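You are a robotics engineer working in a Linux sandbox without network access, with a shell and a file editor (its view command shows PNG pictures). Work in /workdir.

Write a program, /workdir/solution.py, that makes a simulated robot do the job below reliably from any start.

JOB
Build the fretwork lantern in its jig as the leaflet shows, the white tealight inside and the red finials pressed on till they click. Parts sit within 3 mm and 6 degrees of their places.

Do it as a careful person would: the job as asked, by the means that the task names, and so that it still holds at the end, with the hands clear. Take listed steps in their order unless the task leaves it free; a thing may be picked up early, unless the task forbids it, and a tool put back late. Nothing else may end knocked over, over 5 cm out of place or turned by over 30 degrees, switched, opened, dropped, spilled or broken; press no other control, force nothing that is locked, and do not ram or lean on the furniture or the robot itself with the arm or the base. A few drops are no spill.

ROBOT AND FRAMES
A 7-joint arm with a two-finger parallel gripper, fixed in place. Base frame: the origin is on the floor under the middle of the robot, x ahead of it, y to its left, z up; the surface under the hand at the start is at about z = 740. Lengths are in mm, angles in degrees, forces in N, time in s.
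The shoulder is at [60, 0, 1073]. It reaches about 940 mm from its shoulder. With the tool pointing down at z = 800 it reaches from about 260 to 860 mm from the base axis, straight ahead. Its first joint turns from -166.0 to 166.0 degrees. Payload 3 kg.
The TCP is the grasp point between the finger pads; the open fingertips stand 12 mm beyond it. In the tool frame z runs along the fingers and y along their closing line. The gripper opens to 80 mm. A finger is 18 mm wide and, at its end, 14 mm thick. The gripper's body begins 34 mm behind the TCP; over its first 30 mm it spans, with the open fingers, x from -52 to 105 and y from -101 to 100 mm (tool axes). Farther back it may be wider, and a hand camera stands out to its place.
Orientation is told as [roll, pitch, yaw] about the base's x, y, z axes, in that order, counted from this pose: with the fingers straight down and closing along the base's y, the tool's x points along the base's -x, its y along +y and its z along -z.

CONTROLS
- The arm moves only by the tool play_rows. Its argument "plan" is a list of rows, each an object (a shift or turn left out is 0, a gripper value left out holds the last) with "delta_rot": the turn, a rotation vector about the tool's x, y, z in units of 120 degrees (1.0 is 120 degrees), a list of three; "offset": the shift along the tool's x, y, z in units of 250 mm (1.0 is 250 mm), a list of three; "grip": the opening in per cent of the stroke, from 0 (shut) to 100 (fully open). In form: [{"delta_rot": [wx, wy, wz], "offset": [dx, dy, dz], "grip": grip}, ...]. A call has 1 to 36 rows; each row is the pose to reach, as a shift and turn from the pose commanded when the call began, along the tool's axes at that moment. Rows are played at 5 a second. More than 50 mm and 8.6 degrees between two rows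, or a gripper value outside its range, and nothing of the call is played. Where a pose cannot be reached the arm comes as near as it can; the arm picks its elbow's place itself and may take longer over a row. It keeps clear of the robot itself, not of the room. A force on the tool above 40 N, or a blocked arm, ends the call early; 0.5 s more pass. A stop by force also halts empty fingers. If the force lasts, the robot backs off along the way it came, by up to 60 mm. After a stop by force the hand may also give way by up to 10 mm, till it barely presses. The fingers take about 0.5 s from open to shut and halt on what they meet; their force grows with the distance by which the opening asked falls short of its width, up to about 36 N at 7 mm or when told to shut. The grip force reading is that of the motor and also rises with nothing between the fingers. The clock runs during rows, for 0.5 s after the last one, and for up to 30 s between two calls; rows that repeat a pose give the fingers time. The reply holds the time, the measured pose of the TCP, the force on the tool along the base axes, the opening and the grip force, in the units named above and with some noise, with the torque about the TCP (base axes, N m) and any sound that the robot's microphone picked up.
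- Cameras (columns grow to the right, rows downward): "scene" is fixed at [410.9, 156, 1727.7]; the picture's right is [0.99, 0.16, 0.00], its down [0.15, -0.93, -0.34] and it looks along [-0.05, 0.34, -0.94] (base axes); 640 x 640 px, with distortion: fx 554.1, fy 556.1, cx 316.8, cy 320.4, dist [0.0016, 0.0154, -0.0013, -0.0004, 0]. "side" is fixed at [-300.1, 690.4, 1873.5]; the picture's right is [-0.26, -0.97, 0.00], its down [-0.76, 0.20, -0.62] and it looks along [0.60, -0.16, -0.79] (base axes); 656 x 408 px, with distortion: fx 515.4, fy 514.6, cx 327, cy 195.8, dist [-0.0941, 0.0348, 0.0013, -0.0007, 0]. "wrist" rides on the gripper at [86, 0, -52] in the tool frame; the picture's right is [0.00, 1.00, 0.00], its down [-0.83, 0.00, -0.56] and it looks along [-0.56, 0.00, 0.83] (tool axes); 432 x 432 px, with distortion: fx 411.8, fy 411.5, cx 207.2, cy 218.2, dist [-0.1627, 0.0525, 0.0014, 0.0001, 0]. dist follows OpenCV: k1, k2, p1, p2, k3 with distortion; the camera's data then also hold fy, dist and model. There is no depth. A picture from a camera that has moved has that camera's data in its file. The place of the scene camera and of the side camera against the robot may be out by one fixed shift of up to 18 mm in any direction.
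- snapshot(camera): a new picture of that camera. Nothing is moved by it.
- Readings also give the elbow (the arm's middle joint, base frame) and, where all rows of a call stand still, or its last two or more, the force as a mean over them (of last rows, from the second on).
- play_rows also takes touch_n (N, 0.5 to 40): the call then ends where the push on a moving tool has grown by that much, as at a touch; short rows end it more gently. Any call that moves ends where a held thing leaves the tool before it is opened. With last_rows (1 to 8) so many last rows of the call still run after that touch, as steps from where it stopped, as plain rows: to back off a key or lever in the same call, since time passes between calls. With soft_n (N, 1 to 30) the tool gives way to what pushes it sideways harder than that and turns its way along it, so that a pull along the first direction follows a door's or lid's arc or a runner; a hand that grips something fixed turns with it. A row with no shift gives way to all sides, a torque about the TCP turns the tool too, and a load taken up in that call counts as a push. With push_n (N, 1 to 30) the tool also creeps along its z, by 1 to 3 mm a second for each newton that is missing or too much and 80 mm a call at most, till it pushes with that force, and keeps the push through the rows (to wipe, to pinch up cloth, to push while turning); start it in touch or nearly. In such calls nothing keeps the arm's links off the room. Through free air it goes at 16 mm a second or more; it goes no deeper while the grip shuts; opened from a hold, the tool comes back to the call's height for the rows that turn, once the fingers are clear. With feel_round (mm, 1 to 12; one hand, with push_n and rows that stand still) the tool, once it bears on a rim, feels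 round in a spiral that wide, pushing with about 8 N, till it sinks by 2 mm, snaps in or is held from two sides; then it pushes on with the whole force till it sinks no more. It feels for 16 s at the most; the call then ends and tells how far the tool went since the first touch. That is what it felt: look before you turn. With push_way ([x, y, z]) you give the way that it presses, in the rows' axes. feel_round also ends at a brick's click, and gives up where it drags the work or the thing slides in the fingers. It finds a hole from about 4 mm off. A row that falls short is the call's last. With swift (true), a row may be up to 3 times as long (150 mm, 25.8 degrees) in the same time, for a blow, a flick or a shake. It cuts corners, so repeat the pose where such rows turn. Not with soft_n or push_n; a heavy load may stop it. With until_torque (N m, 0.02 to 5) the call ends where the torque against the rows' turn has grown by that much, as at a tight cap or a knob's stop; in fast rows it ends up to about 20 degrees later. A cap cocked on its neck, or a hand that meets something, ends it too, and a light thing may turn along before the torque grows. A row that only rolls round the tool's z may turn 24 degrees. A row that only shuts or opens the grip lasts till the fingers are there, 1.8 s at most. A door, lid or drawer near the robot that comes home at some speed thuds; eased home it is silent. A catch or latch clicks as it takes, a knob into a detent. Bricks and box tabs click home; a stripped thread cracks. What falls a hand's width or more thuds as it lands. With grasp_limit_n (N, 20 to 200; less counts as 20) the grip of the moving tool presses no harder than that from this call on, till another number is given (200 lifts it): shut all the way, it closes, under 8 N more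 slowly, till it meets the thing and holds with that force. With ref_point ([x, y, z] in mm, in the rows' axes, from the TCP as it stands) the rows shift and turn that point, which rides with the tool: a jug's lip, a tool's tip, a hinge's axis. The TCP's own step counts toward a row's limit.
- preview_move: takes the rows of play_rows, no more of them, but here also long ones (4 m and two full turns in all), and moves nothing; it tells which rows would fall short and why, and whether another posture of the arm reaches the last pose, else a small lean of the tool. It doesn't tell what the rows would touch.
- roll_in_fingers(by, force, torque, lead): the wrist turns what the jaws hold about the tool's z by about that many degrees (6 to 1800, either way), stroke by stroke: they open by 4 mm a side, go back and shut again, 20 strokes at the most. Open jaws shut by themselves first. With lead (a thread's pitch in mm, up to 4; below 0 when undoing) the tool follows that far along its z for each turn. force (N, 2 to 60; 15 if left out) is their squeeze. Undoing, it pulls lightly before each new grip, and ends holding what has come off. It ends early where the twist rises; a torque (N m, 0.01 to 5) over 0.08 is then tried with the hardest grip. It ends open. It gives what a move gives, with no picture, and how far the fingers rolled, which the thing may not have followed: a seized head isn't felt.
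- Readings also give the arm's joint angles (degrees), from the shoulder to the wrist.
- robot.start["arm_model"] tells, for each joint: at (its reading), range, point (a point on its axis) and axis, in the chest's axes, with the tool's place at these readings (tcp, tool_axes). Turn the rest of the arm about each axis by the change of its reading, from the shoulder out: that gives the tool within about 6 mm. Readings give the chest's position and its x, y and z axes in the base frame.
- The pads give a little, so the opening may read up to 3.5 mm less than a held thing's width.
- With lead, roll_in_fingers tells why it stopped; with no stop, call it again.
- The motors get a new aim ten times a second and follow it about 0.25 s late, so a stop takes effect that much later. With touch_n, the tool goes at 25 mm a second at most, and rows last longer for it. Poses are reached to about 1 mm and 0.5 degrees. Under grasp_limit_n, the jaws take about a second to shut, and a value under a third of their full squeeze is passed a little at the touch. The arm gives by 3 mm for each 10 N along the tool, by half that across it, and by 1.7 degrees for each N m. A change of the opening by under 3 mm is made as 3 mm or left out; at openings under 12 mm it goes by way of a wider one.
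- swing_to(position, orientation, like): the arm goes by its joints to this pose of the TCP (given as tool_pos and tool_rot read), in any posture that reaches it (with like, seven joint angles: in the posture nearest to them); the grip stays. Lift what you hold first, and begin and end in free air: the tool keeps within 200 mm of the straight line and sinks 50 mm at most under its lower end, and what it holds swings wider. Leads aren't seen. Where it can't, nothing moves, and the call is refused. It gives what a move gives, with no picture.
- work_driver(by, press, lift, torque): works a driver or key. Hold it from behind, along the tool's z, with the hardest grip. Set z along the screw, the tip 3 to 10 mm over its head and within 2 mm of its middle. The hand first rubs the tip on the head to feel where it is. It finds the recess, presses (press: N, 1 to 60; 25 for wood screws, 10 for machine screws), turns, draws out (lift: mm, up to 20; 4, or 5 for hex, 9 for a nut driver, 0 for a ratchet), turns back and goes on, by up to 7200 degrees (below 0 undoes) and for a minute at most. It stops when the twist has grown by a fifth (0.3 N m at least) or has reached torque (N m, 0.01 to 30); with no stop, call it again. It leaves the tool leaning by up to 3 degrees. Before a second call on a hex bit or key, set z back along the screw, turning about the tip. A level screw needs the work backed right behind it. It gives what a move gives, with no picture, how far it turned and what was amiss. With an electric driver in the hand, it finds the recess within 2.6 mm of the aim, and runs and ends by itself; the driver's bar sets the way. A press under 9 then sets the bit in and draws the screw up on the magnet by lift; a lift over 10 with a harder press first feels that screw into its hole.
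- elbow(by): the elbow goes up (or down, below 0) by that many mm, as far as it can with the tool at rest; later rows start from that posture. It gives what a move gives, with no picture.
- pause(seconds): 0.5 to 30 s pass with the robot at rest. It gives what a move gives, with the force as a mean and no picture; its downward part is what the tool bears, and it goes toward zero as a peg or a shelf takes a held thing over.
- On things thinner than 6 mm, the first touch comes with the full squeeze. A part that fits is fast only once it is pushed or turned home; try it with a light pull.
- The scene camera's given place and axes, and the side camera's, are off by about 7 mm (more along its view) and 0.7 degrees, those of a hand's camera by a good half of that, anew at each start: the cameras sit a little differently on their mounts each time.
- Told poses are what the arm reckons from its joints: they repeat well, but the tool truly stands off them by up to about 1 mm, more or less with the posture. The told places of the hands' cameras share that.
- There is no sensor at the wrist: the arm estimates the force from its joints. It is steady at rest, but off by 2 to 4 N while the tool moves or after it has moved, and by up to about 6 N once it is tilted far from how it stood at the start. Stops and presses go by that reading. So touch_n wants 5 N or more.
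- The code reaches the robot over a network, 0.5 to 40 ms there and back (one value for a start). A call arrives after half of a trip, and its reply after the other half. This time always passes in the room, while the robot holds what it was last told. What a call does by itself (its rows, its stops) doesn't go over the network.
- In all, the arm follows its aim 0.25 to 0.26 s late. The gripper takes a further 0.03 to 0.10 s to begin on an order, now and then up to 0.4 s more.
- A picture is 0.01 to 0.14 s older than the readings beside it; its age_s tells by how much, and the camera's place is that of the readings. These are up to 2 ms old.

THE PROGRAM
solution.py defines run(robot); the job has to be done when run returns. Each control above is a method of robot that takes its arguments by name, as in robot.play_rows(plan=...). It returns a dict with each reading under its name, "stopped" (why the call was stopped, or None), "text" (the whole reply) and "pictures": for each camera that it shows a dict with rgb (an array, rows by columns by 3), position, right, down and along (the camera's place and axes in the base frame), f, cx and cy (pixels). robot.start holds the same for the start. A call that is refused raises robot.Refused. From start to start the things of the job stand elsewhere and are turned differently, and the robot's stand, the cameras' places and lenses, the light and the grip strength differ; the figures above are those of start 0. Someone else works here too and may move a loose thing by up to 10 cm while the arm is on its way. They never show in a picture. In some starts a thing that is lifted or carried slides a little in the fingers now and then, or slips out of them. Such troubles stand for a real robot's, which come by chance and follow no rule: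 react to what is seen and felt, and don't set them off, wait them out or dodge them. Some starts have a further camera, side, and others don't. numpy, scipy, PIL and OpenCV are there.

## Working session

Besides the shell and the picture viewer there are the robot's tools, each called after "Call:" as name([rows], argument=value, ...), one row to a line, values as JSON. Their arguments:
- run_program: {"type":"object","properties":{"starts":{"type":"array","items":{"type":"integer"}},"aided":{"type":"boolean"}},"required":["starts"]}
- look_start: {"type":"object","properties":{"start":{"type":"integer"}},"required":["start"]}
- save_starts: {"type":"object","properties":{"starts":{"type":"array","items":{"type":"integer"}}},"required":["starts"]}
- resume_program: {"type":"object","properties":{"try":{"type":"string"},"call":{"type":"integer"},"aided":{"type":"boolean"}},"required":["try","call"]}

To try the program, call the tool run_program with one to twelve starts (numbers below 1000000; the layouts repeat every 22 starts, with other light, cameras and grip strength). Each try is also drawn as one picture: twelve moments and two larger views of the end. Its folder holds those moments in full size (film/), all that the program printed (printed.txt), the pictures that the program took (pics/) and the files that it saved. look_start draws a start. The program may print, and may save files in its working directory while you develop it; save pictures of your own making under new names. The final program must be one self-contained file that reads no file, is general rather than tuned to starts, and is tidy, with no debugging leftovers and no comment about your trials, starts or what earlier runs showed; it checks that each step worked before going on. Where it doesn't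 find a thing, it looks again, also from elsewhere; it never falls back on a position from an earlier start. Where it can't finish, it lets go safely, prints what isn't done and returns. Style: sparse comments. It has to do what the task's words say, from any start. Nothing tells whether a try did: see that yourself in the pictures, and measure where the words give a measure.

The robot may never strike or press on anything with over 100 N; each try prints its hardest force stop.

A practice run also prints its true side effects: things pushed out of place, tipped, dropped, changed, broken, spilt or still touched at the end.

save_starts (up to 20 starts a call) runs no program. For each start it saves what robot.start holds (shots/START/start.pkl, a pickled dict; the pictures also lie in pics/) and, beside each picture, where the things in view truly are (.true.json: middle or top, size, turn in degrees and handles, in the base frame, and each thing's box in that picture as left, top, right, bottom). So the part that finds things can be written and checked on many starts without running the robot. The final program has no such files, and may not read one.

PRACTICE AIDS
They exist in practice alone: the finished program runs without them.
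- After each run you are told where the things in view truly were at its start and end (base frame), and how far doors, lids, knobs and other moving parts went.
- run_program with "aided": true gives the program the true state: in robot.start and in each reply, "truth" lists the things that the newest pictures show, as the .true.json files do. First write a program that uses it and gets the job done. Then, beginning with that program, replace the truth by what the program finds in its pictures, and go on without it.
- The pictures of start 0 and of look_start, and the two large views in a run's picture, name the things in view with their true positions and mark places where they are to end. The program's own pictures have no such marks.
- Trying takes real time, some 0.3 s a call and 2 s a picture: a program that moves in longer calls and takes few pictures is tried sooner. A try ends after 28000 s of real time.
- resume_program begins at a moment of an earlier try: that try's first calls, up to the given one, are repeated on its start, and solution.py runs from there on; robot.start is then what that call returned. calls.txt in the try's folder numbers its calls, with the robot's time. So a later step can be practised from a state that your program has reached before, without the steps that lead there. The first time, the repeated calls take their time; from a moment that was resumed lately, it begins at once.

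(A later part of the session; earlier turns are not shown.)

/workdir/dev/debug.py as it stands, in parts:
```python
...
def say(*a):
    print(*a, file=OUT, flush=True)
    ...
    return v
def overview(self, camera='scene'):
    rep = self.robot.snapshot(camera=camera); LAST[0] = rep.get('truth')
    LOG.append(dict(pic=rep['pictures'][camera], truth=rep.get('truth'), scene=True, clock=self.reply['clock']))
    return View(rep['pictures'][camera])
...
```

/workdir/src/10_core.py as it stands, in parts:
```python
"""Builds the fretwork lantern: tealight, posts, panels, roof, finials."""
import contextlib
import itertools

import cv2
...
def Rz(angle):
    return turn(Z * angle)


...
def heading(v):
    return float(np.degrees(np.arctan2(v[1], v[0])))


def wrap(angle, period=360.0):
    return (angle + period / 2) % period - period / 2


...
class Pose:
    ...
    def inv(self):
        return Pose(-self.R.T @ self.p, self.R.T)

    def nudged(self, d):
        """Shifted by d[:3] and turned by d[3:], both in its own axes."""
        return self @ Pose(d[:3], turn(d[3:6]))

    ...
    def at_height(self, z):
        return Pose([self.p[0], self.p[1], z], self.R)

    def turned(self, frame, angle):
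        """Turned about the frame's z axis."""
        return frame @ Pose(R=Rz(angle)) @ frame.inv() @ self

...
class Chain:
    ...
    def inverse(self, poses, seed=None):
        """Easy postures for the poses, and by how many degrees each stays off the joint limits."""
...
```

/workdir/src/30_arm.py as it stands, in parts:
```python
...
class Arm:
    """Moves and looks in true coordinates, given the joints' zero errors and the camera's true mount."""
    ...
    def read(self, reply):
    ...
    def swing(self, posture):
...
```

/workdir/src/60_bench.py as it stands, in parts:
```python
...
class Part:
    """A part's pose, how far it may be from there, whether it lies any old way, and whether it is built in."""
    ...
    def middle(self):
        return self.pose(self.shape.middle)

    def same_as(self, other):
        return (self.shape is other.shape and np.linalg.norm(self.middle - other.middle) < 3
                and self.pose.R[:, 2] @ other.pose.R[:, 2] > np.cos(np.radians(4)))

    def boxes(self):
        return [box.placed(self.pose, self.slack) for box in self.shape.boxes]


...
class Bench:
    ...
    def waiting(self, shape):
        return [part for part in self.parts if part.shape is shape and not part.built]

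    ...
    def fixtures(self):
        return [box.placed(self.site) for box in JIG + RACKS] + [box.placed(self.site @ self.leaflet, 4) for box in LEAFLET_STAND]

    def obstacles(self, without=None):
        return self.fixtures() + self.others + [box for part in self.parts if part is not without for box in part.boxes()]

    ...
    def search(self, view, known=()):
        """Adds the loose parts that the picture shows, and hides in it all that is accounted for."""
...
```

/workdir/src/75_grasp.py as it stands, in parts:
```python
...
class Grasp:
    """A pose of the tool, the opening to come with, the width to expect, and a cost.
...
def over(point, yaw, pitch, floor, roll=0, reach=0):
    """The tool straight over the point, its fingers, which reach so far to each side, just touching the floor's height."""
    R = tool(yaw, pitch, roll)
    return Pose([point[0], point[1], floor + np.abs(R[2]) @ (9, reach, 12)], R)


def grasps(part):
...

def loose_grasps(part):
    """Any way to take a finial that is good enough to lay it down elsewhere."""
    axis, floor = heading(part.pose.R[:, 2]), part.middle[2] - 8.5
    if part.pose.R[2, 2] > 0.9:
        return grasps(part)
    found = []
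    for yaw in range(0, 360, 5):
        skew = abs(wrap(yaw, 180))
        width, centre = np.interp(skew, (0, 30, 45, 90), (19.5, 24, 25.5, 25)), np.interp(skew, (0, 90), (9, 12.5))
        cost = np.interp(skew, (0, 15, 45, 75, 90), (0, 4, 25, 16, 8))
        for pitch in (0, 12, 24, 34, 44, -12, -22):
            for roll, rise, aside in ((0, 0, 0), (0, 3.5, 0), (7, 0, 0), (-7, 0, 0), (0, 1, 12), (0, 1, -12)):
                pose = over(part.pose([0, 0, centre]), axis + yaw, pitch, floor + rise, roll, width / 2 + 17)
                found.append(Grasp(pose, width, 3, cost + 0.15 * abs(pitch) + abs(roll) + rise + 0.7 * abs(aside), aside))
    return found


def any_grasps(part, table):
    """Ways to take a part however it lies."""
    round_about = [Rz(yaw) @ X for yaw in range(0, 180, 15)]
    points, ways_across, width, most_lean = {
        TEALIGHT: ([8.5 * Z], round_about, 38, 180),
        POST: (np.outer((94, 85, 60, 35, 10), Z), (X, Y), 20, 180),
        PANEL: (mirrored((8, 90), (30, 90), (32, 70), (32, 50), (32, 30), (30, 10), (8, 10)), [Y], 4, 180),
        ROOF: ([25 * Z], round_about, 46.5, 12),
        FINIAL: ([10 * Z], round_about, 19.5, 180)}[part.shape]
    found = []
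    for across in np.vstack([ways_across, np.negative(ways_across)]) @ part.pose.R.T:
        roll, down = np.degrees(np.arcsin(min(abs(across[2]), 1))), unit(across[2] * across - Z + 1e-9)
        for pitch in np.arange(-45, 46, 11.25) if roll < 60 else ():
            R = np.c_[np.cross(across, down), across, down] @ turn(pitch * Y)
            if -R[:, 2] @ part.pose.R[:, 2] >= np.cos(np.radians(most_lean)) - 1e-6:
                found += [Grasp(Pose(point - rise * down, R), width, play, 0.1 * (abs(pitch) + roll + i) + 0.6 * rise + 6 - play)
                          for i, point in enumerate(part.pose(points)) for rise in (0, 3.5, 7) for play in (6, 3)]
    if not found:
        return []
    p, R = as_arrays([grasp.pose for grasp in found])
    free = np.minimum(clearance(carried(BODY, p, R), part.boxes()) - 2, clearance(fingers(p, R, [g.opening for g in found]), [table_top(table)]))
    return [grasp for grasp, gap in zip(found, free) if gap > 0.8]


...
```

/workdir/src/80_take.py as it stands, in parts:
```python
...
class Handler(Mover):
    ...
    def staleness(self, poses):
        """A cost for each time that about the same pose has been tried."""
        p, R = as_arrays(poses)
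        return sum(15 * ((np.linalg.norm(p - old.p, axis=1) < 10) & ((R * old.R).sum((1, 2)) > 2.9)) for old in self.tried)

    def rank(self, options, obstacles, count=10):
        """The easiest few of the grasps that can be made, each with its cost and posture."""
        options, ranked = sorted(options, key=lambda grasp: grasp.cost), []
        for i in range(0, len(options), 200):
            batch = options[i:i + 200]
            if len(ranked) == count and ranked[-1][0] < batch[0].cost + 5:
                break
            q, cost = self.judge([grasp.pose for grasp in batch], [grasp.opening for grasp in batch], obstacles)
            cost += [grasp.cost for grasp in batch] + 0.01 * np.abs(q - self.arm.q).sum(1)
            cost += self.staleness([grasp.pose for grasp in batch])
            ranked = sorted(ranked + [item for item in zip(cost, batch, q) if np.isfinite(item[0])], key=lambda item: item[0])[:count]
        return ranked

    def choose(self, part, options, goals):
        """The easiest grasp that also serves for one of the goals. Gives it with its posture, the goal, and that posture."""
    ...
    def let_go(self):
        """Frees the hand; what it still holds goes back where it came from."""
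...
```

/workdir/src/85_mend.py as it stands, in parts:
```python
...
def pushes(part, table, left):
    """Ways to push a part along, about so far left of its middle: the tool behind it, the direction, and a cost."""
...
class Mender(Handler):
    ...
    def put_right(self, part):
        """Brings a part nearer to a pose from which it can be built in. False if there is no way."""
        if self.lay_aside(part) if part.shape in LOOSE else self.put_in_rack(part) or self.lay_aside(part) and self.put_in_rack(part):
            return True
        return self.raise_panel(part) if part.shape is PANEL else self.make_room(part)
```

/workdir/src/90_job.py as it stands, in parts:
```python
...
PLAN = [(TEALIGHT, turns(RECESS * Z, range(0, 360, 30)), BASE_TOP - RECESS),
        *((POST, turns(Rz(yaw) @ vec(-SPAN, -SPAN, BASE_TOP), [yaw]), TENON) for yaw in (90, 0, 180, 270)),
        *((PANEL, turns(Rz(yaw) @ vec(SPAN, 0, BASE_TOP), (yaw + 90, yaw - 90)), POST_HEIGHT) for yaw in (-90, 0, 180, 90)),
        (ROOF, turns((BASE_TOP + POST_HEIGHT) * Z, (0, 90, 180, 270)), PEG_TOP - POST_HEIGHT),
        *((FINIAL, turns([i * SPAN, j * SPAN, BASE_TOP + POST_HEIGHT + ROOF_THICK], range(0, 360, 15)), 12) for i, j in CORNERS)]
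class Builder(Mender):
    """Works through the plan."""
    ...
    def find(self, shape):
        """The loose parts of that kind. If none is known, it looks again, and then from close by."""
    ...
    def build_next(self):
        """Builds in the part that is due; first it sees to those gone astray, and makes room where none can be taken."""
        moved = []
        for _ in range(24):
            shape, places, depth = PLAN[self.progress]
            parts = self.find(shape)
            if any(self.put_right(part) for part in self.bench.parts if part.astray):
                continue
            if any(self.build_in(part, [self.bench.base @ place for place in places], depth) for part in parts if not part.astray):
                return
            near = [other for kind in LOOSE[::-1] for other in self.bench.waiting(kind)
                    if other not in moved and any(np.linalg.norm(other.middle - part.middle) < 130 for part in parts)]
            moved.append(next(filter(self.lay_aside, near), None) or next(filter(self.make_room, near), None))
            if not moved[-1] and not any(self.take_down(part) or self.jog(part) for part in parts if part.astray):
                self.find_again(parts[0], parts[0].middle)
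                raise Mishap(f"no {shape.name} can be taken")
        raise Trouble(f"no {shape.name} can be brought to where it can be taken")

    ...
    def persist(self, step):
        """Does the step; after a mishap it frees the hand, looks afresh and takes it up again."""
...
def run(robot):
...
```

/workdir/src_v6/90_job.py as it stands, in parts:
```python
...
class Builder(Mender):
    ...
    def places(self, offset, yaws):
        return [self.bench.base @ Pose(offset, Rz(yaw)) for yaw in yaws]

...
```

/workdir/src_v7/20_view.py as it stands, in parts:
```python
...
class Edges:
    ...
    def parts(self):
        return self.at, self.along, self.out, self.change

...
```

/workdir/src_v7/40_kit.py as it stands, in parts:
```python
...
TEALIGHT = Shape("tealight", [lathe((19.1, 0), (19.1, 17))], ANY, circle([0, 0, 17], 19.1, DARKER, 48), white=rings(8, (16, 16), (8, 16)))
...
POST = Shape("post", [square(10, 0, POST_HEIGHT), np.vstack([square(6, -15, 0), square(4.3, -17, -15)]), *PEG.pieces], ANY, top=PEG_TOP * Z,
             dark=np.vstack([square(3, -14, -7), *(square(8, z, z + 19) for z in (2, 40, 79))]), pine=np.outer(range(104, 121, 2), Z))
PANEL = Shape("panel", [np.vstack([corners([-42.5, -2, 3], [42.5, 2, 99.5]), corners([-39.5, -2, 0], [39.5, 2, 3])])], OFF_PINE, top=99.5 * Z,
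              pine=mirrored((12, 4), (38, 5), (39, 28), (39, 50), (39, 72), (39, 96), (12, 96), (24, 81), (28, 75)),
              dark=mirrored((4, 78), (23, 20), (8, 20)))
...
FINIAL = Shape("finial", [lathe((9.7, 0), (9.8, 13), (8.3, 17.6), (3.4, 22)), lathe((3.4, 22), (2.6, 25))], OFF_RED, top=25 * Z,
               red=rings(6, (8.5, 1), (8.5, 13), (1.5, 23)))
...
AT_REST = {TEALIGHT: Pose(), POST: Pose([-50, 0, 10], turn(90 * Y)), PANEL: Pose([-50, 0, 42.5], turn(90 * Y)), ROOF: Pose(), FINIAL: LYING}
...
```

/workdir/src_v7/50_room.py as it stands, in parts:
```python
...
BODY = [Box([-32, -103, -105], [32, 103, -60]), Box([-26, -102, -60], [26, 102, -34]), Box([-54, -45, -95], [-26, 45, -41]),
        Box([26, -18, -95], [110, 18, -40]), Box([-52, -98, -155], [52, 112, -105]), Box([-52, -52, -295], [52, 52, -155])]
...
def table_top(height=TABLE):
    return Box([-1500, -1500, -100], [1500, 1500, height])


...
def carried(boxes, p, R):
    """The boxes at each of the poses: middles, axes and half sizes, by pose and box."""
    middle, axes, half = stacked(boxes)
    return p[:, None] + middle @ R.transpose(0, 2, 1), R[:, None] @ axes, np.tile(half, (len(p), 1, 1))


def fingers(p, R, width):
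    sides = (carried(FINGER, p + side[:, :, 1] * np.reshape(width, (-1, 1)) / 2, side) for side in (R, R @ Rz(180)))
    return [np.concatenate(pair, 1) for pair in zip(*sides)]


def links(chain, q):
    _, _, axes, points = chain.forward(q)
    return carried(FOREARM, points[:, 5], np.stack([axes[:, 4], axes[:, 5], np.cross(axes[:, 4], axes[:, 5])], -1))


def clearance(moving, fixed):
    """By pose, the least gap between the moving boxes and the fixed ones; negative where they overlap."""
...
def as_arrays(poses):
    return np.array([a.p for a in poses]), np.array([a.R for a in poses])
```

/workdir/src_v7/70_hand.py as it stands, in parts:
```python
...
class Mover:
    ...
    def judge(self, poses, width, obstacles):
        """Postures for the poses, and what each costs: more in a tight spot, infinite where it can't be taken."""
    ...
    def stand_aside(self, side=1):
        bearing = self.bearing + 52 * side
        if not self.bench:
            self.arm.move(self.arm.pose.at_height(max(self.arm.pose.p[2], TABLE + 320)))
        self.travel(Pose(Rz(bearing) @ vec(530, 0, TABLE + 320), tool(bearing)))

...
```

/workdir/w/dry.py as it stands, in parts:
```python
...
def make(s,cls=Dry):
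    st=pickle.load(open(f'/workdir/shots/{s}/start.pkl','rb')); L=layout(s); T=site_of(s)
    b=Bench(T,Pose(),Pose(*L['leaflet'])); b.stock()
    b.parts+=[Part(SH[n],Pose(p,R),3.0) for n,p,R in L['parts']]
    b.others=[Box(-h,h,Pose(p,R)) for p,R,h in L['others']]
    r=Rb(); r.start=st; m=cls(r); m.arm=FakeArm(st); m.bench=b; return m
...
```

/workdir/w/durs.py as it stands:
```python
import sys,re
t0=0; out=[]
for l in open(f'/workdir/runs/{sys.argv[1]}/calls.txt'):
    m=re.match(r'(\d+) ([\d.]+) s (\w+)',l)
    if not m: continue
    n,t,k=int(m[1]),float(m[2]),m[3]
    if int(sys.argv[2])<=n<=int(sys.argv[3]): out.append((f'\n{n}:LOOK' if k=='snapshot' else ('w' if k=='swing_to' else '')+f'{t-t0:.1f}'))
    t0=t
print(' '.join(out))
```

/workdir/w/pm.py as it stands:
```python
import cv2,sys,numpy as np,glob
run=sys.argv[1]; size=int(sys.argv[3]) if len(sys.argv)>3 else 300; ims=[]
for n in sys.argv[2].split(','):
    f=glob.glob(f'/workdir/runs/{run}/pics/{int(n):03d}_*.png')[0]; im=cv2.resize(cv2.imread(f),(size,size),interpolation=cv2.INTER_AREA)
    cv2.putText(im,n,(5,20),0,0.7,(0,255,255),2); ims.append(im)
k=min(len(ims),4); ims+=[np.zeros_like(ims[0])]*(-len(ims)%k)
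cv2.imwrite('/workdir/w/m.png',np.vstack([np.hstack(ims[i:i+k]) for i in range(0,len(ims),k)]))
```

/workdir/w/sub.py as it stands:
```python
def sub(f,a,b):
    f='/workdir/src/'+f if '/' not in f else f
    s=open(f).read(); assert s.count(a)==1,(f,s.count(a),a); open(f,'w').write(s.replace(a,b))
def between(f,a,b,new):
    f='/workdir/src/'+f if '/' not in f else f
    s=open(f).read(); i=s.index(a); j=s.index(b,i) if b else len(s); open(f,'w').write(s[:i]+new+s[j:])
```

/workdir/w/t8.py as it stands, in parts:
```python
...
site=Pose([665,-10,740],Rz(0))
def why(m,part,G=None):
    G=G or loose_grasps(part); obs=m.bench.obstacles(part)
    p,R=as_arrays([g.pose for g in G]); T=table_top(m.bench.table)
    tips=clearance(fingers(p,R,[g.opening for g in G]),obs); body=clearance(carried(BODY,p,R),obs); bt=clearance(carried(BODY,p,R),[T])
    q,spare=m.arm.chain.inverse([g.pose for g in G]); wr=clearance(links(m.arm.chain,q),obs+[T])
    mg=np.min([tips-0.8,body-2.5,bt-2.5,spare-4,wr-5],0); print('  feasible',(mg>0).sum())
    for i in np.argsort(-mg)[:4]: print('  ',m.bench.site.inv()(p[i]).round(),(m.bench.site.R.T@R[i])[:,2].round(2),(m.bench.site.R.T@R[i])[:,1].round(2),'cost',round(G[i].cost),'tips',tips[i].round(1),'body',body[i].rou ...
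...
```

View /workdir/w/m.png

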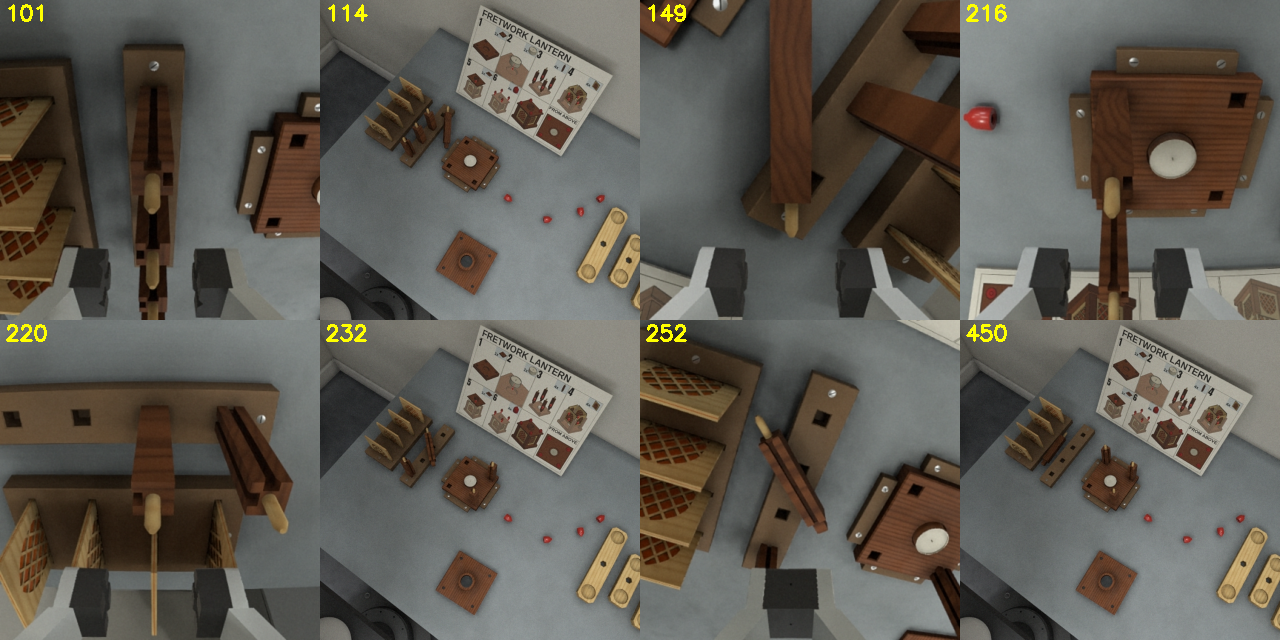

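```bash
cd /workdir && cat > w/t18.py <<'E'
import glob,re,collections
# post carries in logged runs without forced drops: lost or not, with the force read at the stop
n=collections.Counter(); lost=collections.defaultdict(list)
for f in sorted(glob.glob('/workdir/runs/0[12]*_start*/notes.txt')+glob.glob('/workdir/runs/03*_start*/notes.txt')):
    L=open(f).read().splitlines(); run=f.split('/')[-2]
    if int(run[:3])<14 or any('DROP' in l for l in L): continue
    last=None
    for l in L:
        m=re.search(r'^ *([\d.]+) #\d+ grip (\w+)',l)
        if m: last=(float(m[1]),m[2]); n[m[2]]+=1
        m=re.search(r'^ *([\d.]+) +>> the held thing left.* z ([\d.]+) F (\[.*\])',l)
        if m and last: lost[last[1]].append(f"{run}(L{int(run.split('start')[1])%22}) +{float(m[1])-last[0]:.1f}s z{m[2]} F{m[3]}")
for k in n: print(k,n[k],len(lost[k])); [print('    ',x) for x in lost[k] if k=='post']
E
python3 w/t18.py; for s in 18 40 62 84; do for d in runs/0*_start$s; do echo -n "$d:$(ls $d/pics/*scene.png 2>/dev/null| wc -l) "; done; done; echo; python3 w/durs.py 038_start113 88 120 | tr '\n' ' '
```

```text
tealight 62 2
finial 349 3
post 346 2
     015_start9(L9) +4.8s z904.6 F[ 0.2 -1.   1.3]
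     019_start12(L12) +5.5s z906.1 F[ 0.2 -3.5  0.9]
panel 243 0
roof 58 0
runs/008_start18:3 runs/017_start18:6 runs/025_start40:12 runs/027_start62:5 runs/033_start84:8 
3.1 3.1 0.9 0.7 0.7 0.8 0.8 1.1 0.8 w1.3 0.9 1.5 1.8 1.1 1.3 2.2 w2.6 0.9 0.9  107:LOOK 1.1 3.1 0.8 1.1 1.2 w4.6 0.9 0.7 2.0 0.7 0.7 0.7 0.7 
```

```bash
cd /workdir && cat > w/t19.py <<'E'
import glob,re,collections
# unaided runs: a 'let go' right after a swing = lost in carry. Pattern: grip,lift,swing..., 1.9 s rest, release, raise, swing, move, scene look
by=collections.defaultdict(list)
for d in sorted(glob.glob('/workdir/runs/0[23]*_start*')):
    s=int(d.split('start')[1]); r=int(d.split('/')[-1][:3])
    if s<22: continue
    C=[];t0=0
    for l in open(d+'/calls.txt'):
        m=re.match(r'(\d+) ([\d.]+) s (\w+)',l)
        if m: C.append((m[3],float(m[2])-t0,float(m[2]))); t0=float(m[2])
    ev=[round(C[i][2]) for i in range(3,len(C)-3) if C[i][0]=='swing_to' and C[i+1][0]=='play_rows' and 1.75<C[i+1][1]<2.05 and 1.15<C[i+2][1]<1.55 and C[i+2][0]=='play_rows' and C[i-1][0]!='snapshot' and C[i-2][0]!='snapshot']
    by[s%22].append(f'{s}:{ev if ev else "-"}')
for k in sorted(by): print(k,' '.join(by[k]))
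E
python3 w/t19.py
```

```text
0 22:- 44:- 66:- 88:- 110:-
1 23:- 45:- 67:- 89:[315, 590, 741] 111:-
2 24:- 46:- 68:- 90:- 112:-
3 25:- 47:- 69:- 91:- 113:-
4 26:- 48:- 48:- 70:- 92:- 114:-
5 27:- 49:- 71:- 93:- 115:-
6 28:- 50:- 72:- 94:[491] 116:-
7 29:- 51:- 73:- 95:- 117:[430, 592]
8 30:- 52:- 74:- 96:- 118:[158]
9 31:- 53:- 53:- 53:- 53:- 53:- 53:- 75:- 97:- 119:-
10 32:- 54:- 76:- 98:[213] 120:-
11 33:- 55:- 77:- 99:- 121:-
12 34:- 56:- 78:- 100:- 122:[86]
13 35:- 57:- 79:- 101:- 123:-
14 36:- 58:- 80:- 102:- 124:- 146:-
15 37:- 59:- 81:- 103:-
16 38:- 60:- 82:- 104:-
17 39:- 61:- 83:- 105:-
18 40:- 62:- 84:- 106:[118] 128:[120, 306]
19 41:- 63:- 85:- 107:- 129:-
20 42:- 64:- 86:- 108:-
21 43:- 65:- 87:- 109:-
```

```bash
cd /workdir && sed -i "s/^def overview(self, camera='scene'):/def overview(self, camera='scene'):/" dev/debug.py && cat > dev/t3.py <<'E'
def _run(robot):
    b = Builder(robot)
    try:
        b.persist(b.begin)
        while b.progress < UPTO: b.persist(b.advance)
    except Trouble as e:
        say('TROUBLE', b.progress, e); print('TROUBLE', b.progress, e)
    b.let_go(); b.stand_aside()
UPTO = 2
_play = Arm.play
def play(self, poses, grip=None, **o):
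    r = _play(self, poses, grip, **o)
    if np.linalg.norm(self.force) > 9: say(f"{self.reply['clock']:6.1f}    force", self.force, 'at', B[0].bench.site.inv()(self.pose.p), 'aim', B[0].bench.site.inv()(poses[-1].p), 'w', self.width, o)
    return r
Arm.play = play
E
./mk dev/t3.py
```

```text
1807 solution.py
```

Call:
run_program(starts=[113,128,40], aided=true)

```text
start 113: the program ran to its end; ended at 184 s after 138 calls; force stops 0; side effects: none; picture: runs/039_start113/film.png
truly, at the start (base frame, mm): white tealight middle [867.0, -153.0, 748.0], turned -66.0 degrees; lantern roof middle [678.0, -156.0, 755.0], turned -176.0 degrees; grooved post middle [581.0, 260.0, 815.0], turned -90.0 degrees; fretwork panel middle [581.0, 380.0, 794.0], turned -90.0 degrees; grooved post middle [637.0, 260.0, 815.0], turned 0.0 degrees; fretwork panel middle [637.0, 380.0, 794.0], turned -90.0 degrees; grooved post middle [693.0, 260.0, 815.0], turned 0.0 degrees; fretwork panel middle [693.0, 380.0, 794.0], turned -90.0 degrees; grooved post middle [749.0, 260.0, 815.0], turned -90.0 degrees; fretwork panel middle [749.0, 380.0, 794.0], turned -90.0 degrees; red finial middle [787.0, -228.0, 750.0], turned 71.0 degrees; red finial middle [522.0, 11.0, 750.0], turned -43.0 degrees; red finial middle [837.0, -256.0, 750.0], turned -172.0 degrees; red finial middle [645.0, -11.0, 750.0], turned -148.0 degrees; long pine arm middle [675.0, -370.0, 751.0], turned 0.0 degrees; short pine arm middle [675.0, -450.0, 751.0], turned 0.0 degrees
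truly, at the end (base frame, mm): white tealight middle [664.0, 90.0, 763.0], turned -55.0 degrees; lantern roof middle [678.0, -156.0, 755.0], turned -176.0 degrees; grooved post middle [581.0, 260.0, 815.0], turned -90.0 degrees; fretwork panel middle [581.0, 380.0, 794.0], turned -90.0 degrees; grooved post middle [637.0, 260.0, 815.0], turned 0.0 degrees; fretwork panel middle [637.0, 380.0, 794.0], turned -90.0 degrees; grooved post middle [693.0, 260.0, 815.0], turned 0.0 degrees; fretwork panel middle [693.0, 380.0, 794.0], turned -90.0 degrees; grooved post middle [713.0, 42.0, 814.0], turned 90.0 degrees; fretwork panel middle [749.0, 380.0, 794.0], turned -90.0 degrees; red finial middle [787.0, -228.0, 750.0], turned 71.0 degrees; red finial middle [522.0, 11.0, 750.0], turned -43.0 degrees; red finial middle [837.0, -256.0, 750.0], turned -172.0 degrees; red finial middle [525.0, -75.0, 750.0], turned 160.0 degrees
clock 183.5 real 108 MB 198

start 128: the program ran to its end; ended at 152 s after 113 calls; force stops 0; side effects: none; picture: runs/039_start128/film.png
truly, at the start (base frame, mm): white tealight middle [798.0, -177.0, 748.0], turned 65.0 degrees; lantern roof middle [412.0, -223.0, 755.0], turned -176.0 degrees; grooved post middle [581.0, 110.0, 815.0], turned -90.0 degrees; fretwork panel middle [581.0, 230.0, 794.0], turned -90.0 degrees; grooved post middle [637.0, 110.0, 815.0], turned 0.0 degrees; fretwork panel middle [637.0, 230.0, 794.0], turned -90.0 degrees; grooved post middle [693.0, 110.0, 815.0], turned 0.0 degrees; fretwork panel middle [693.0, 230.0, 794.0], turned -90.0 degrees; grooved post middle [749.0, 110.0, 815.0], turned -90.0 degrees; fretwork panel middle [749.0, 230.0, 794.0], turned -90.0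 degrees; red finial middle [797.0, -455.0, 750.0], turned -17.0 degrees; red finial middle [648.0, -353.0, 750.0], turned -58.0 degrees; red finial middle [636.0, -222.0, 750.0], turned -108.0 degrees; red finial middle [723.0, -424.0, 750.0], turned -146.0 degrees; lantern base middle [665.0, -60.0, 751.0], turned -90.0 degrees
truly, at the end (base frame, mm): white tealight middle [664.0, -60.0, 763.0], turned 79.0 degrees; lantern roof middle [412.0, -223.0, 755.0], turned -176.0 degrees; grooved post middle [581.0, 110.0, 815.0], turned -90.0 degrees; fretwork panel middle [581.0, 230.0, 794.0], turned -90.0 degrees; grooved post middle [637.0, 110.0, 815.0], turned 0.0 degrees; fretwork panel middle [637.0, 230.0, 794.0], turned -90.0 degrees; grooved post middle [693.0, 110.0, 815.0], turned 0.0 degrees; fretwork panel middle [693.0, 230.0, 794.0], turned -90.0 degrees; grooved post middle [712.0, -109.0, 814.0], turned 89.0 degrees; fretwork panel middle [749.0, 230.0, 794.0], turned -90.0 degrees; red finial middle [797.0, -455.0, 750.0], turned -17.0 degrees; red finial middle [648.0, -353.0, 750.0], turned -58.0 degrees; red finial middle [636.0, -222.0, 750.0], turned -108.0 degrees; red finial middle [723.0, -424.0, 750.0], turned -146.0 degrees
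clock 152.4 real 91 MB 215

start 40: the program ran to its end; ended at 150 s after 111 calls; force stops 0; side effects: none; picture: runs/039_start40/film.png
truly, at the start (base frame, mm): white tealight middle [798.0, -177.0, 748.0], turned 65.0 degrees; lantern roof middle [412.0, -223.0, 755.0], turned -176.0 degrees; grooved post middle [581.0, 110.0, 815.0], turned -90.0 degrees; fretwork panel middle [581.0, 230.0, 794.0], turned -90.0 degrees; grooved post middle [637.0, 110.0, 815.0], turned 0.0 degrees; fretwork panel middle [637.0, 230.0, 794.0], turned -90.0 degrees; grooved post middle [693.0, 110.0, 815.0], turned 0.0 degrees; fretwork panel middle [693.0, 230.0, 794.0], turned -90.0 degrees; grooved post middle [749.0, 110.0, 815.0], turned -90.0 degrees; fretwork panel middle [749.0, 230.0, 794.0], turned -90.0 degrees; red finial middle [797.0, -455.0, 750.0], turned -17.0 degrees; red finial middle [648.0, -353.0, 750.0], turned -58.0 degrees; red finial middle [636.0, -222.0, 750.0], turned -108.0 degrees; red finial middle [723.0, -424.0, 750.0], turned -146.0 degrees; lantern base middle [665.0, -60.0, 751.0], turned -90.0 degrees
truly, at the end (base frame, mm): white tealight middle [665.0, -60.0, 763.0], turned 59.0 degrees; lantern roof middle [412.0, -223.0, 755.0], turned -176.0 degrees; grooved post middle [581.0, 110.0, 815.0], turned -90.0 degrees; fretwork panel middle [581.0, 230.0, 794.0], turned -90.0 degrees; grooved post middle [637.0, 110.0, 815.0], turned 0.0 degrees; fretwork panel middle [637.0, 230.0, 794.0], turned -90.0 degrees; grooved post middle [693.0, 110.0, 815.0], turned 0.0 degrees; fretwork panel middle [693.0, 230.0, 794.0], turned -90.0 degrees; grooved post middle [712.0, -109.0, 814.0], turned 90.0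 degrees; fretwork panel middle [749.0, 230.0, 794.0], turned -90.0 degrees; red finial middle [797.0, -455.0, 750.0], turned -17.0 degrees; red finial middle [648.0, -353.0, 750.0], turned -58.0 degrees; red finial middle [636.0, -222.0, 750.0], turned -108.0 degrees; red finial middle [723.0, -424.0, 750.0], turned -146.0 degrees
clock 149.9 real 89 MB 205
```

```bash
cd /workdir && awk '$1>125 || /force|>>|MISHAP/' runs/039_start113/notes.txt | grep -v "^mount" | head -14 | cut -c1-230; echo; awk '$1>105' runs/039_start128/notes.txt | head -12 | cut -c1-200; echo; awk '$1>100' runs/039_start40/notes.txt | head -8 | cut -c1-200; python3 w/durs.py 038_start113 80 108 | tr '\n' ' '; python3 w/pm.py 038_start113 100,105,128,150 360
```

```text
 129.5 #24 spot finial 0.78 moved [-0.21 -0.1   0.  ] 0.3 site [-11.8  -92.39   9.8 ] ('true', array([-0.24, -1.  ,  1.01]))
 137.3    force [-29.6   5.7   8. ] at [-40.03 -92.34  13.95] aim [-30.1 -95.5  14.3] w 18.5 {'grasp_limit_n': 200}
 137.3 #24 grip finial 18.5 F 38.1 [-29.6   5.7   8. ] err [ 0.33 10.42  0.35 -1.51  0.03 -0.87] rot [ 2.  0. 71.] q [ -1.  36.   1. 120.   0.  25. -72.]
 137.3 #25 look finial w 18.5 [ 7.1 -0.7  3.1] 88
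 138.5 #26 look finial w 18.1 [ 7.4 -0.5  2.6] 88
 155.3 #27 spot post 0.83 moved [-0.1  -0.22  0.  ] 0.4 site [ 83.94 170.03  22.  ] ('true', array([ 0.35, -0.29,  3.81]))
 162.2 #27 grip post 19.6 F 37.6 [-1.7  0.3  0.5] err [ 0.01  0.33  0.79  0.07 -0.01  0.19] rot [ -0.   0. 179.] q [  20.   48.    1.   78.   -0.   54. -158.]
 162.2 #28 look post w 19.6 [ 0.4  1.  39.4] 0
 163.3 #29 look post w 19.6 [ 0.7 -0.1 39.7] 0
 168.8 #30 look post w 19.6 [-0.2 -0.5 39.5] 0
 175.1 #30 lowered post [-0.18 -0.49 -0.04] z 854.8 F [-2.2  0.   1.6] 
 175.1 #31 look post w 19.6 [-0.2  0.2 39.8] 0
 177.6 #32 check post 0.63 [0.04 0.04 0.31]
 177.6 #32 let go  z 918.8 F [-0.3  0.7 -2.5] 

mount [ 1.17  0.75 -4.83  0.   -0.19 -0.07] je [ 0.    0.   -0.17 -0.1  -0.01 -0.03 -0.  ] site [664.84 -61.84 739.73] -0.27 base [-0.04 -0.06  0.    0.    0.    0.01]
 105.9 #21 check tealight 0.82 [-0.39  0.05  0.05]
 125.0 #23 spot post 0.84 moved [-0.09  0.08  0.  ] 0.1 site [ 83.92 170.08  22.  ] ('true', array([-0.56,  2.16,  3.27]))
 130.3 #23 grip post 19.4 F 40.2 [0.9 0.  2. ] err [-0.28  0.24 -0.33 -0.09  0.04 -0.16] rot [  0.  -0. 180.] q [   9.   41.    0.   91.   -0.   48. -171.]
 130.3 #24 look post w 19.4 [-0.3 -2.5 41. ] 1
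 131.5 #25 look post w 19.7 [-0.1 -2.5 42.3] 1
 137.1 #26 look post w 19.7 [ 0.7  1.6 41.5] 1
 143.3 #26 lowered post [ 0.16 -0.52  0.5 ] z 856.2 F [2.2 2.1 3.2] 
 143.3 #27 look post w 19.7 [-0.1  2.5 41.3] 1
 146.3 #28 check post 0.73 [-0.08 -0.56 -0.37]
 146.3 #28 let go  z 921.1 F [ 1.2  1.  -0.6] 

mount [ 1.88  0.2   1.64  0.3  -0.07  0.13] je [ 0.    0.03  0.03  0.02  0.03 -0.01 -0.  ] site [664.74 -59.87 739.65] -0.02 base [-0.04 -0.1   0.    0.    0.   -0.01]
 100.8 #19 lowered tealight [ 0.15 -0.33 -0.18] z 774.0 F [-1.5  0.8  0.1] 
 100.8 #20 look tealight w 36.9 [-0.6 -0.6  9. ] 0
 104.0 #21 check tealight 0.82 [0.33 0.12 0.9 ]
 121.8 #23 spot post 0.77 moved [-0.1   0.03  0.  ] 0.3 site [ 83.74 170.05  22.  ] ('true', array([ 0.44, -0.15,  3.35]))
 128.1 #23 grip post 19.6 F 35.3 [-1.9  2.7  2. ] err [-0.26  0.11 -0.51 -0.07 -0.05  0.01] rot [  0.   0. 180.] q [  10.   41.   -0.   91.    0.   48. -171.]
 128.1 #24 look post w 19.6 [ 0.7 -0.  41.2] 0
 129.2 #25 look post w 19.6 [ 0.6 -0.2 41.8] 1
1.0 w3.1 1.0  83:LOOK w7.6 0.9 1.0  87:LOOK 3.1 3.1 0.9 0.7 0.7 0.8 0.8 1.1 0.8 w1.3 0.9 1.5 1.8 1.1 1.3 2.2 w2.6 0.9 0.9  107:LOOK 1.1 
```

View /workdir/w/m.png

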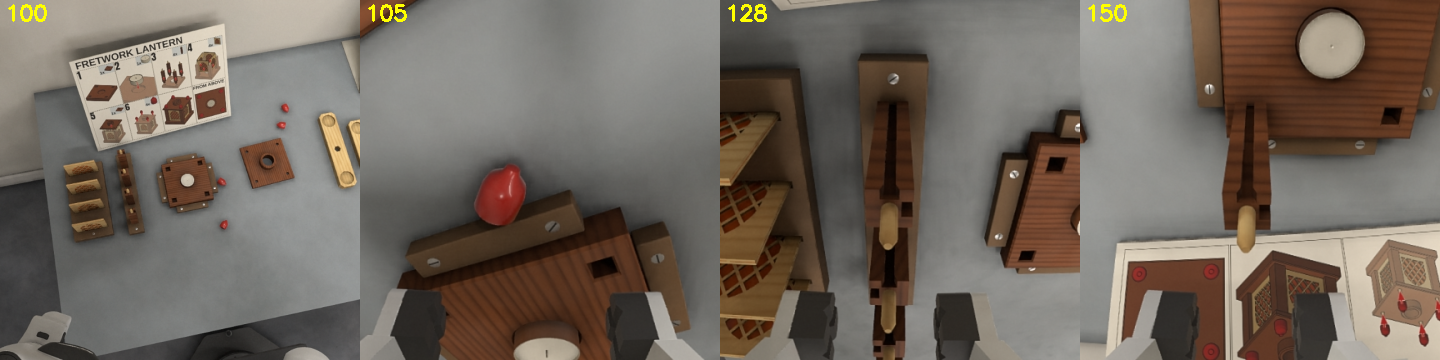

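```bash
cd /workdir && cp -r src src_v8 && cat > w/ed.py <<'E'
from sub import *
sub('10_core.py',"import contextlib\n","import contextlib\nimport functools\n")
between('75_grasp.py',"def loose_grasps(part):","def any_grasps(",'''@functools.cache
def lying_grasps():
    """Grasps of a finial that lies along x, from the point 10 mm along it and the lowest level for the fingertips."""
    found = []
    for yaw, pitch in itertools.product(range(0, 360, 5), (0, 12, 24, 34, 44, -12, -22)):
        skew = abs(wrap(yaw, 180))
        width, centre = np.interp(skew, (0, 30, 45, 90), (19.5, 24, 25.5, 25)), np.interp(skew, (0, 90), (-1, 2.5))
        cost = np.interp(skew, (0, 15, 45, 75, 90), (0, 4, 25, 16, 8)) + 0.15 * abs(pitch)
        ways = [(0, 0, 0, 3), (0, 3.7, 0, 3), (7, 0, 0, 3), (-7, 0, 0, 3), (0, 1, 12, 3), (0, 1, -12, 3)]
        for roll, rise, aside, play in ways + [(0, 0, 0, 1.5), (0, 3.7, 0, 1.5), (7, 2, 0, 1.5), (-7, 2, 0, 1.5)] * (skew <= 20):
            pose = over(centre * X, yaw, pitch, rise, roll, width / 2 + 17)
            found.append((pose, width, play, cost + abs(roll) + rise + 0.7 * abs(aside) + 6 * (3 - play), aside))
    return found


def loose_grasps(part):
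    """Any way to take a finial that is good enough to lay it down elsewhere."""
    if part.pose.R[2, 2] > 0.9:
        return grasps(part)
    frame = Pose(part.pose(10 * Z), Rz(heading(part.pose.R[:, 2]))).at_height(part.middle[2] - 8.5)
    return [Grasp(frame @ pose, *rest) for pose, *rest in lying_grasps()]


''')
sub('80_take.py',"""            q, cost = self.judge([grasp.pose for grasp in batch], [grasp.opening for grasp in batch], obstacles)
            cost += [grasp.cost for grasp in batch] + 0.01 * np.abs(q - self.arm.q).sum(1)
            cost += self.staleness([grasp.pose for grasp in batch])
""","""            poses = [grasp.pose for grasp in batch]
            q, cost = self.judge(poses, [grasp.opening for grasp in batch], obstacles)
            cost += [grasp.cost for grasp in batch] + 0.01 * np.abs(q - self.arm.q).sum(1) + self.staleness(poses)
            cost[clearance(fingers(*as_arrays(poses), [grasp.width for grasp in batch]), obstacles) < 0.5] = np.inf
""")
sub('90_job.py',"""            parts = self.find(shape)
            if any(self.put_right(part)""","""            parts = self.find(shape)
            if shape is TEALIGHT and parts[0].same_as(Part(shape, self.bench.base @ places[0], 0)):
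                parts[0].built, parts[0].astray = True, False
                return
            if any(self.put_right(part)""")
sub('75_grasp.py',"TEALIGHT: ([8.5 * Z], round_about, 38, 180),","TEALIGHT: ([8.5 * Z, 14.5 * Z], round_about, 38, 180),")
E
cd w && python3 ed.py && cd .. && cat > w/marg.py <<'E'
# under perception noise: can each loose part of each layout be taken at some stage?
from dry import *
import multiprocessing as mp
def job(s):
    rng=np.random.default_rng(s); out=[]
    m=make(s); b=m.bench; fins=b.waiting(FINIAL); P0=[f.pose for f in fins]; L0=b.leaflet
    posts,panels=b.waiting(POST)[::-1],b.waiting(PANEL)[::-1]; R0=[p.pose for p in posts]
    tl=b.waiting(TEALIGHT)[0]
    n=sum(bool(m.choose(tl,grasps(tl),[b.base@p for p in PLAN[0][1]])) for _ in [0]); out.append(f'tea {n}')
    tl.pose=b.base@PLAN[0][1][0]; tl.built=True
    for f,p0 in zip(fins,P0):
        cnt=[]
        for k in range(int(sys.argv[2])):
            c=Pose(p0(FINIAL.middle)).at_height(740)
            f.pose=p0.turned(c,rng.normal()*5)+np.r_[rng.normal(size=2)*1.2,0]; b.leaflet=L0.nudged([*rng.normal(size=2)*2,0,0,0,rng.normal()*0.3])
            G=loose_grasps(f); top=0
            for stage in (0,1,2,4):
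                for i,p in enumerate(posts): p.pose=b.base@PLAN[1+i][1][0] if i<stage else R0[i]
                obs=[x for o in b.parts if o.shape is not FINIAL for x in o.boxes()]+b.fixtures()+b.others
                top=max(top,len(m.rank(G,obs,10)))
                if top==10: break
            cnt.append(top)
            if k==1 and min(cnt)==10: break
        f.pose=p0
        if min(cnt)<10: out.append(f'{b.site.inv()(f.middle).round()[:2]} {np.sort(cnt)}')
    return f'{s} '+' | '.join(out)
if __name__=='__main__':
    with mp.Pool(2) as P:
        for r in P.imap(job,eval(sys.argv[1])): print(r,flush=True)
E
time python3 w/marg.py "range(22)" 20
```

```text
0 tea 1
1 tea 1
2 tea 1
3 tea 1
4 tea 1 | [104. 119.] [ 5  7 10 10 10 10 10 10 10 10 10 10 10 10 10 10 10 10 10 10]
5 tea 1
6 tea 1
7 tea 1
8 tea 1
9 tea 1
10 tea 1
11 tea 1
12 tea 1 | [ 234. -265.] [1 1 1 1 1 1 2 2 2 2 2 2 2 2 3 3 3 3 3 4]
13 tea 1 | [ 222. -215.] [ 3  4  5  6  6  6  6  7  7  7  7  7  8  8  9  9 10 10 10 10]
14 tea 1 | [ 227. -124.] [1 2 2 3 3 3 3 4 4 4 4 4 4 5 5 5 6 6 7 7] | [ 147. -406.] [ 3  4  6  7  8  8 10 10 10 10 10 10 10 10 10 10 10 10 10 10]
15 tea 1 | [145. 231.] [ 4  4  4  4  5  5  5  6  6  6  6  7  7  7  8  9 10 10 10 10]
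16 tea 1
17 tea 1
18 tea 1
19 tea 1
20 tea 1
21 tea 1
real	5m46.973s
user	10m23.154s
sys	0m37.679s
```

```bash
cd /workdir && cat > w/t20.py <<'E'
from t8 import *
m=make(12); b=m.bench; f=min(b.waiting(FINIAL),key=lambda p:np.linalg.norm(b.site.inv()(p.middle)[:2]-(234,-265)))
print(round(heading(f.pose.R[:,2])),round(heading(f.middle)),np.hypot(*f.middle[:2]).round()); why(m,f)
frame = Pose(f.pose(10 * Z), Rz(heading(f.pose.R[:, 2]))).at_height(f.middle[2] - 8.5)
for pitch in (38,41,44,47,50):
  row=[]
  for roll,rise in ((0,0),(0,2),(0,3.7),(7,0),(-7,0)):
    P=[frame@over(1*X,yaw,pitch,rise,roll,29) for yaw in range(0,360,5)]
    row.append(int(np.isfinite(m.judge(P,31,b.obstacles(f))[1]).sum()))
  print(pitch,row)
E
python3 w/t20.py; grep -h "grip finial" runs/0[123]*_start12/notes.txt runs/0[23]*_start34/notes.txt 2>/dev/null | grep "rot \[.\{3,5\} *4[34]" | cut -c1-170 | head -4
```

```text
-118 -17 940.0
  feasible 2
   [ 232. -278.   17.] [ 0.69 -0.09 -0.72] [-0.13 -0.99  0.  ] cost 34 tips 40.0 body 8.0 9.2 spare 7.0 wr 26.0
   [ 231. -278.   17.] [ 0.68 -0.15 -0.72] [-0.22 -0.98  0.  ] cost 32 tips 40.0 body 4.2 9.2 spare 9.0 wr 28.0
   [ 234. -266.   19.] [ 0.7   0.03 -0.71] [-0.05 -0.99 -0.09] cost 31 tips 40.0 body 1.2 6.5 spare 6.0 wr 32.0
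   [ 233. -278.   17.] [ 0.69 -0.03 -0.72] [-0.05 -1.    0.  ] cost 35 tips 40.0 body 11.6 9.2 spare 2.0 wr 31.0
38 [0, 0, 0, 0, 0]
41 [0, 0, 0, 0, 0]
44 [0, 0, 0, 0, 0]
47 [0, 0, 0, 0, 0]
50 [0, 0, 0, 0, 0]
 114.2 #19 grip finial 24.8 F 21.7 [ 1.3 -4.4  0.3] err [-0.16 -0.09 -0.13  0.06  0.22  0.32] rot [ -0.  44. 174.] q [ -31.   90.   28.   38.  -18.   13. -200.]
 115.1 #22 grip finial 25.9 F 21.9 [ 1.9 -0.8  1.7] err [-0.21  0.33 -0.02  0.31  0.33  0.11] rot [ -0.  44. 174.] q [ -31.   90.   29.   38.  -19.   13. -199.]
```

```bash
cd /workdir && cat > w/t21.py <<'E'
from t8 import *
def case(s,at,yaw,z=0,nposts=3):
    m=make(s); b=m.bench; t=b.waiting(TEALIGHT)[0]; t.pose=b.base@PLAN[0][1][0]; t.built=True
    P=b.waiting(POST)[::-1]
    for i in range(nposts): P[i].pose=b.base@PLAN[1+i][1][0]; P[i].built=True
    p=P[nposts]; p.astray=True; p.pose=b.site@Pose([*at,z],Rz(yaw))@AT_REST[POST]; return m,b,p
def whypush(m,b,p):
    obs=b.obstacles(p); S,W,C=zip(*pushes(p,b.table,0)); pp,R=as_arrays(S); T=table_top(b.table)
    tips=clearance(fingers(pp,R,0),obs); body=clearance(carried(BODY,pp,R),obs+[T]); q,spare=m.arm.chain.inverse(S); wr=clearance(links(m.arm.chain,q),obs+[T]); own=clearance(carried(BODY,pp,R),p.boxes())
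    mg=np.min([tips-0.8,body-2.5,spare-4,wr-5,own-12],0); print('  starts',(mg>0).sum())
    for i in np.argsort(-mg)[:4]: print('  ',b.site.inv()(pp[i]).round(),(b.site.R.T@R[i])[:,2].round(2),(b.site.R.T@R[i])[:,1].round(2),'way',(b.site.R.T@W[i]).round(1),'tips',tips[i].round(1),'body',body[i].round(1),'spare',spare[i].round(),'wr',wr[i].round(),own[i].round())
if __name__=='__main__':
  for at,yaw in (((-4,222),0),((-4,222),180),((-4,213),0),((30,204),180)):
    m,b,p=case(18,at,yaw); print(at,yaw); why(m,p,any_grasps(p,b.table)); whypush(m,b,p); EV.clear(); print('   ',m.put_right(p),EV)
E
python3 w/t21.py 2>&1 | grep -v "cost" 
```

```text
(-4, 222) 0
  feasible 0
  starts 0
   [-92. 214.  16.] [ 0.57 -0.   -0.82] [-0. -1. -0.] way [ 1. -0.  0.] tips -1.7 body 3.2 spare 1.0 wr 40.0 40.0
   [ 89. 222.  23.] [-0.57  0.   -0.82] [0. 1. 0.] way [-1.  0.  0.] tips -2.2 body 0.2 spare -1.0 wr 40.0 40.0
   [ 89. 214.  23.] [-0.57  0.   -0.82] [0. 1. 0.] way [-1.  0.  0.] tips 1.0 body 0.2 spare -1.0 wr 40.0 40.0
   [ 89. 214.  23.] [-0.5   0.29 -0.82] [0.5  0.87 0.  ] way [-1.  0.  0.] tips 0.9 body 6.1 spare -1.0 wr 40.0 40.0
    False ['[4po(-4,222) NO]']
(-4, 222) 180
  feasible 0
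  starts 0
   [-97. 214.  23.] [ 0.57 -0.   -0.82] [-0. -1.  0.] way [ 1. -0.  0.] tips 1.4 body 8.2 spare 1.0 wr 40.0 40.0
   [-97. 222.  23.] [ 0.57 -0.   -0.82] [-0. -1.  0.] way [ 1. -0.  0.] tips -2.2 body 6.5 spare 2.0 wr 40.0 40.0
   [-97. 214.  23.] [ 0.5   0.29 -0.82] [ 0.5  -0.87  0.  ] way [ 1. -0.  0.] tips 0.9 body 2.1 spare -1.0 wr 40.0 40.0
   [ 84. 214.  16.] [-0.5   0.29 -0.82] [0.5  0.87 0.  ] way [-1.  0.  0.] tips -3.4 body -0.6 spare -1.0 wr 40.0 40.0
    False ['[4po(-4,222) NO]']
(-4, 213) 0
  feasible 0
  starts 1
   [ 89. 205.  22.] [ 0.    0.34 -0.94] [-1.  0.  0.] way [-1.  0.  0.] tips 2.2 body 4.8 spare 46.0 wr 40.0 34.0
   [-92. 205.  16.] [ 0.    0.34 -0.94] [-1.  0.  0.] way [ 1. -0.  0.] tips 0.0 body 4.8 spare 47.0 wr 40.0 28.0
   [-92. 213.  16.] [ 0.57 -0.   -0.82] [-0. -1. -0.] way [ 1. -0.  0.] tips -1.7 body 3.2 spare 1.0 wr 40.0 40.0
   [ 89. 205.  22.] [-0.17  0.3  -0.94] [-0.87 -0.5  -0.  ] way [-1.  0.  0.] tips -2.2 body 0.2 spare 41.0 wr 40.0 40.0
    True ['[4po(-4,213) NO]', 'push[ -4. 213.]by[-188.    0.]']
(30, 204) 180
  feasible 0
  starts 1
   [-63. 204.  22.] [ 0.    0.34 -0.94] [-1.  0. -0.] way [ 1. -0.  0.] tips 2.2 body 5.8 spare 51.0 wr 40.0 31.0
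   [-63. 204.  22.] [ 0.    0.34 -0.94] [ 1. -0.  0.] way [ 1. -0.  0.] tips 2.2 body 0.0 spare 51.0 wr 40.0 31.0
   [-63. 212.  23.] [ 0.    0.57 -0.82] [ 1. -0. -0.] way [ 1. -0.  0.] tips 6.6 body 0.0 spare 54.0 wr 40.0 24.0
   [-63. 204.  23.] [ 0.    0.57 -0.82] [ 1. -0. -0.] way [ 1. -0.  0.] tips 0.2 body 0.0 spare 54.0 wr 40.0 29.0
    False ['[4po(30,204) NO]']
```

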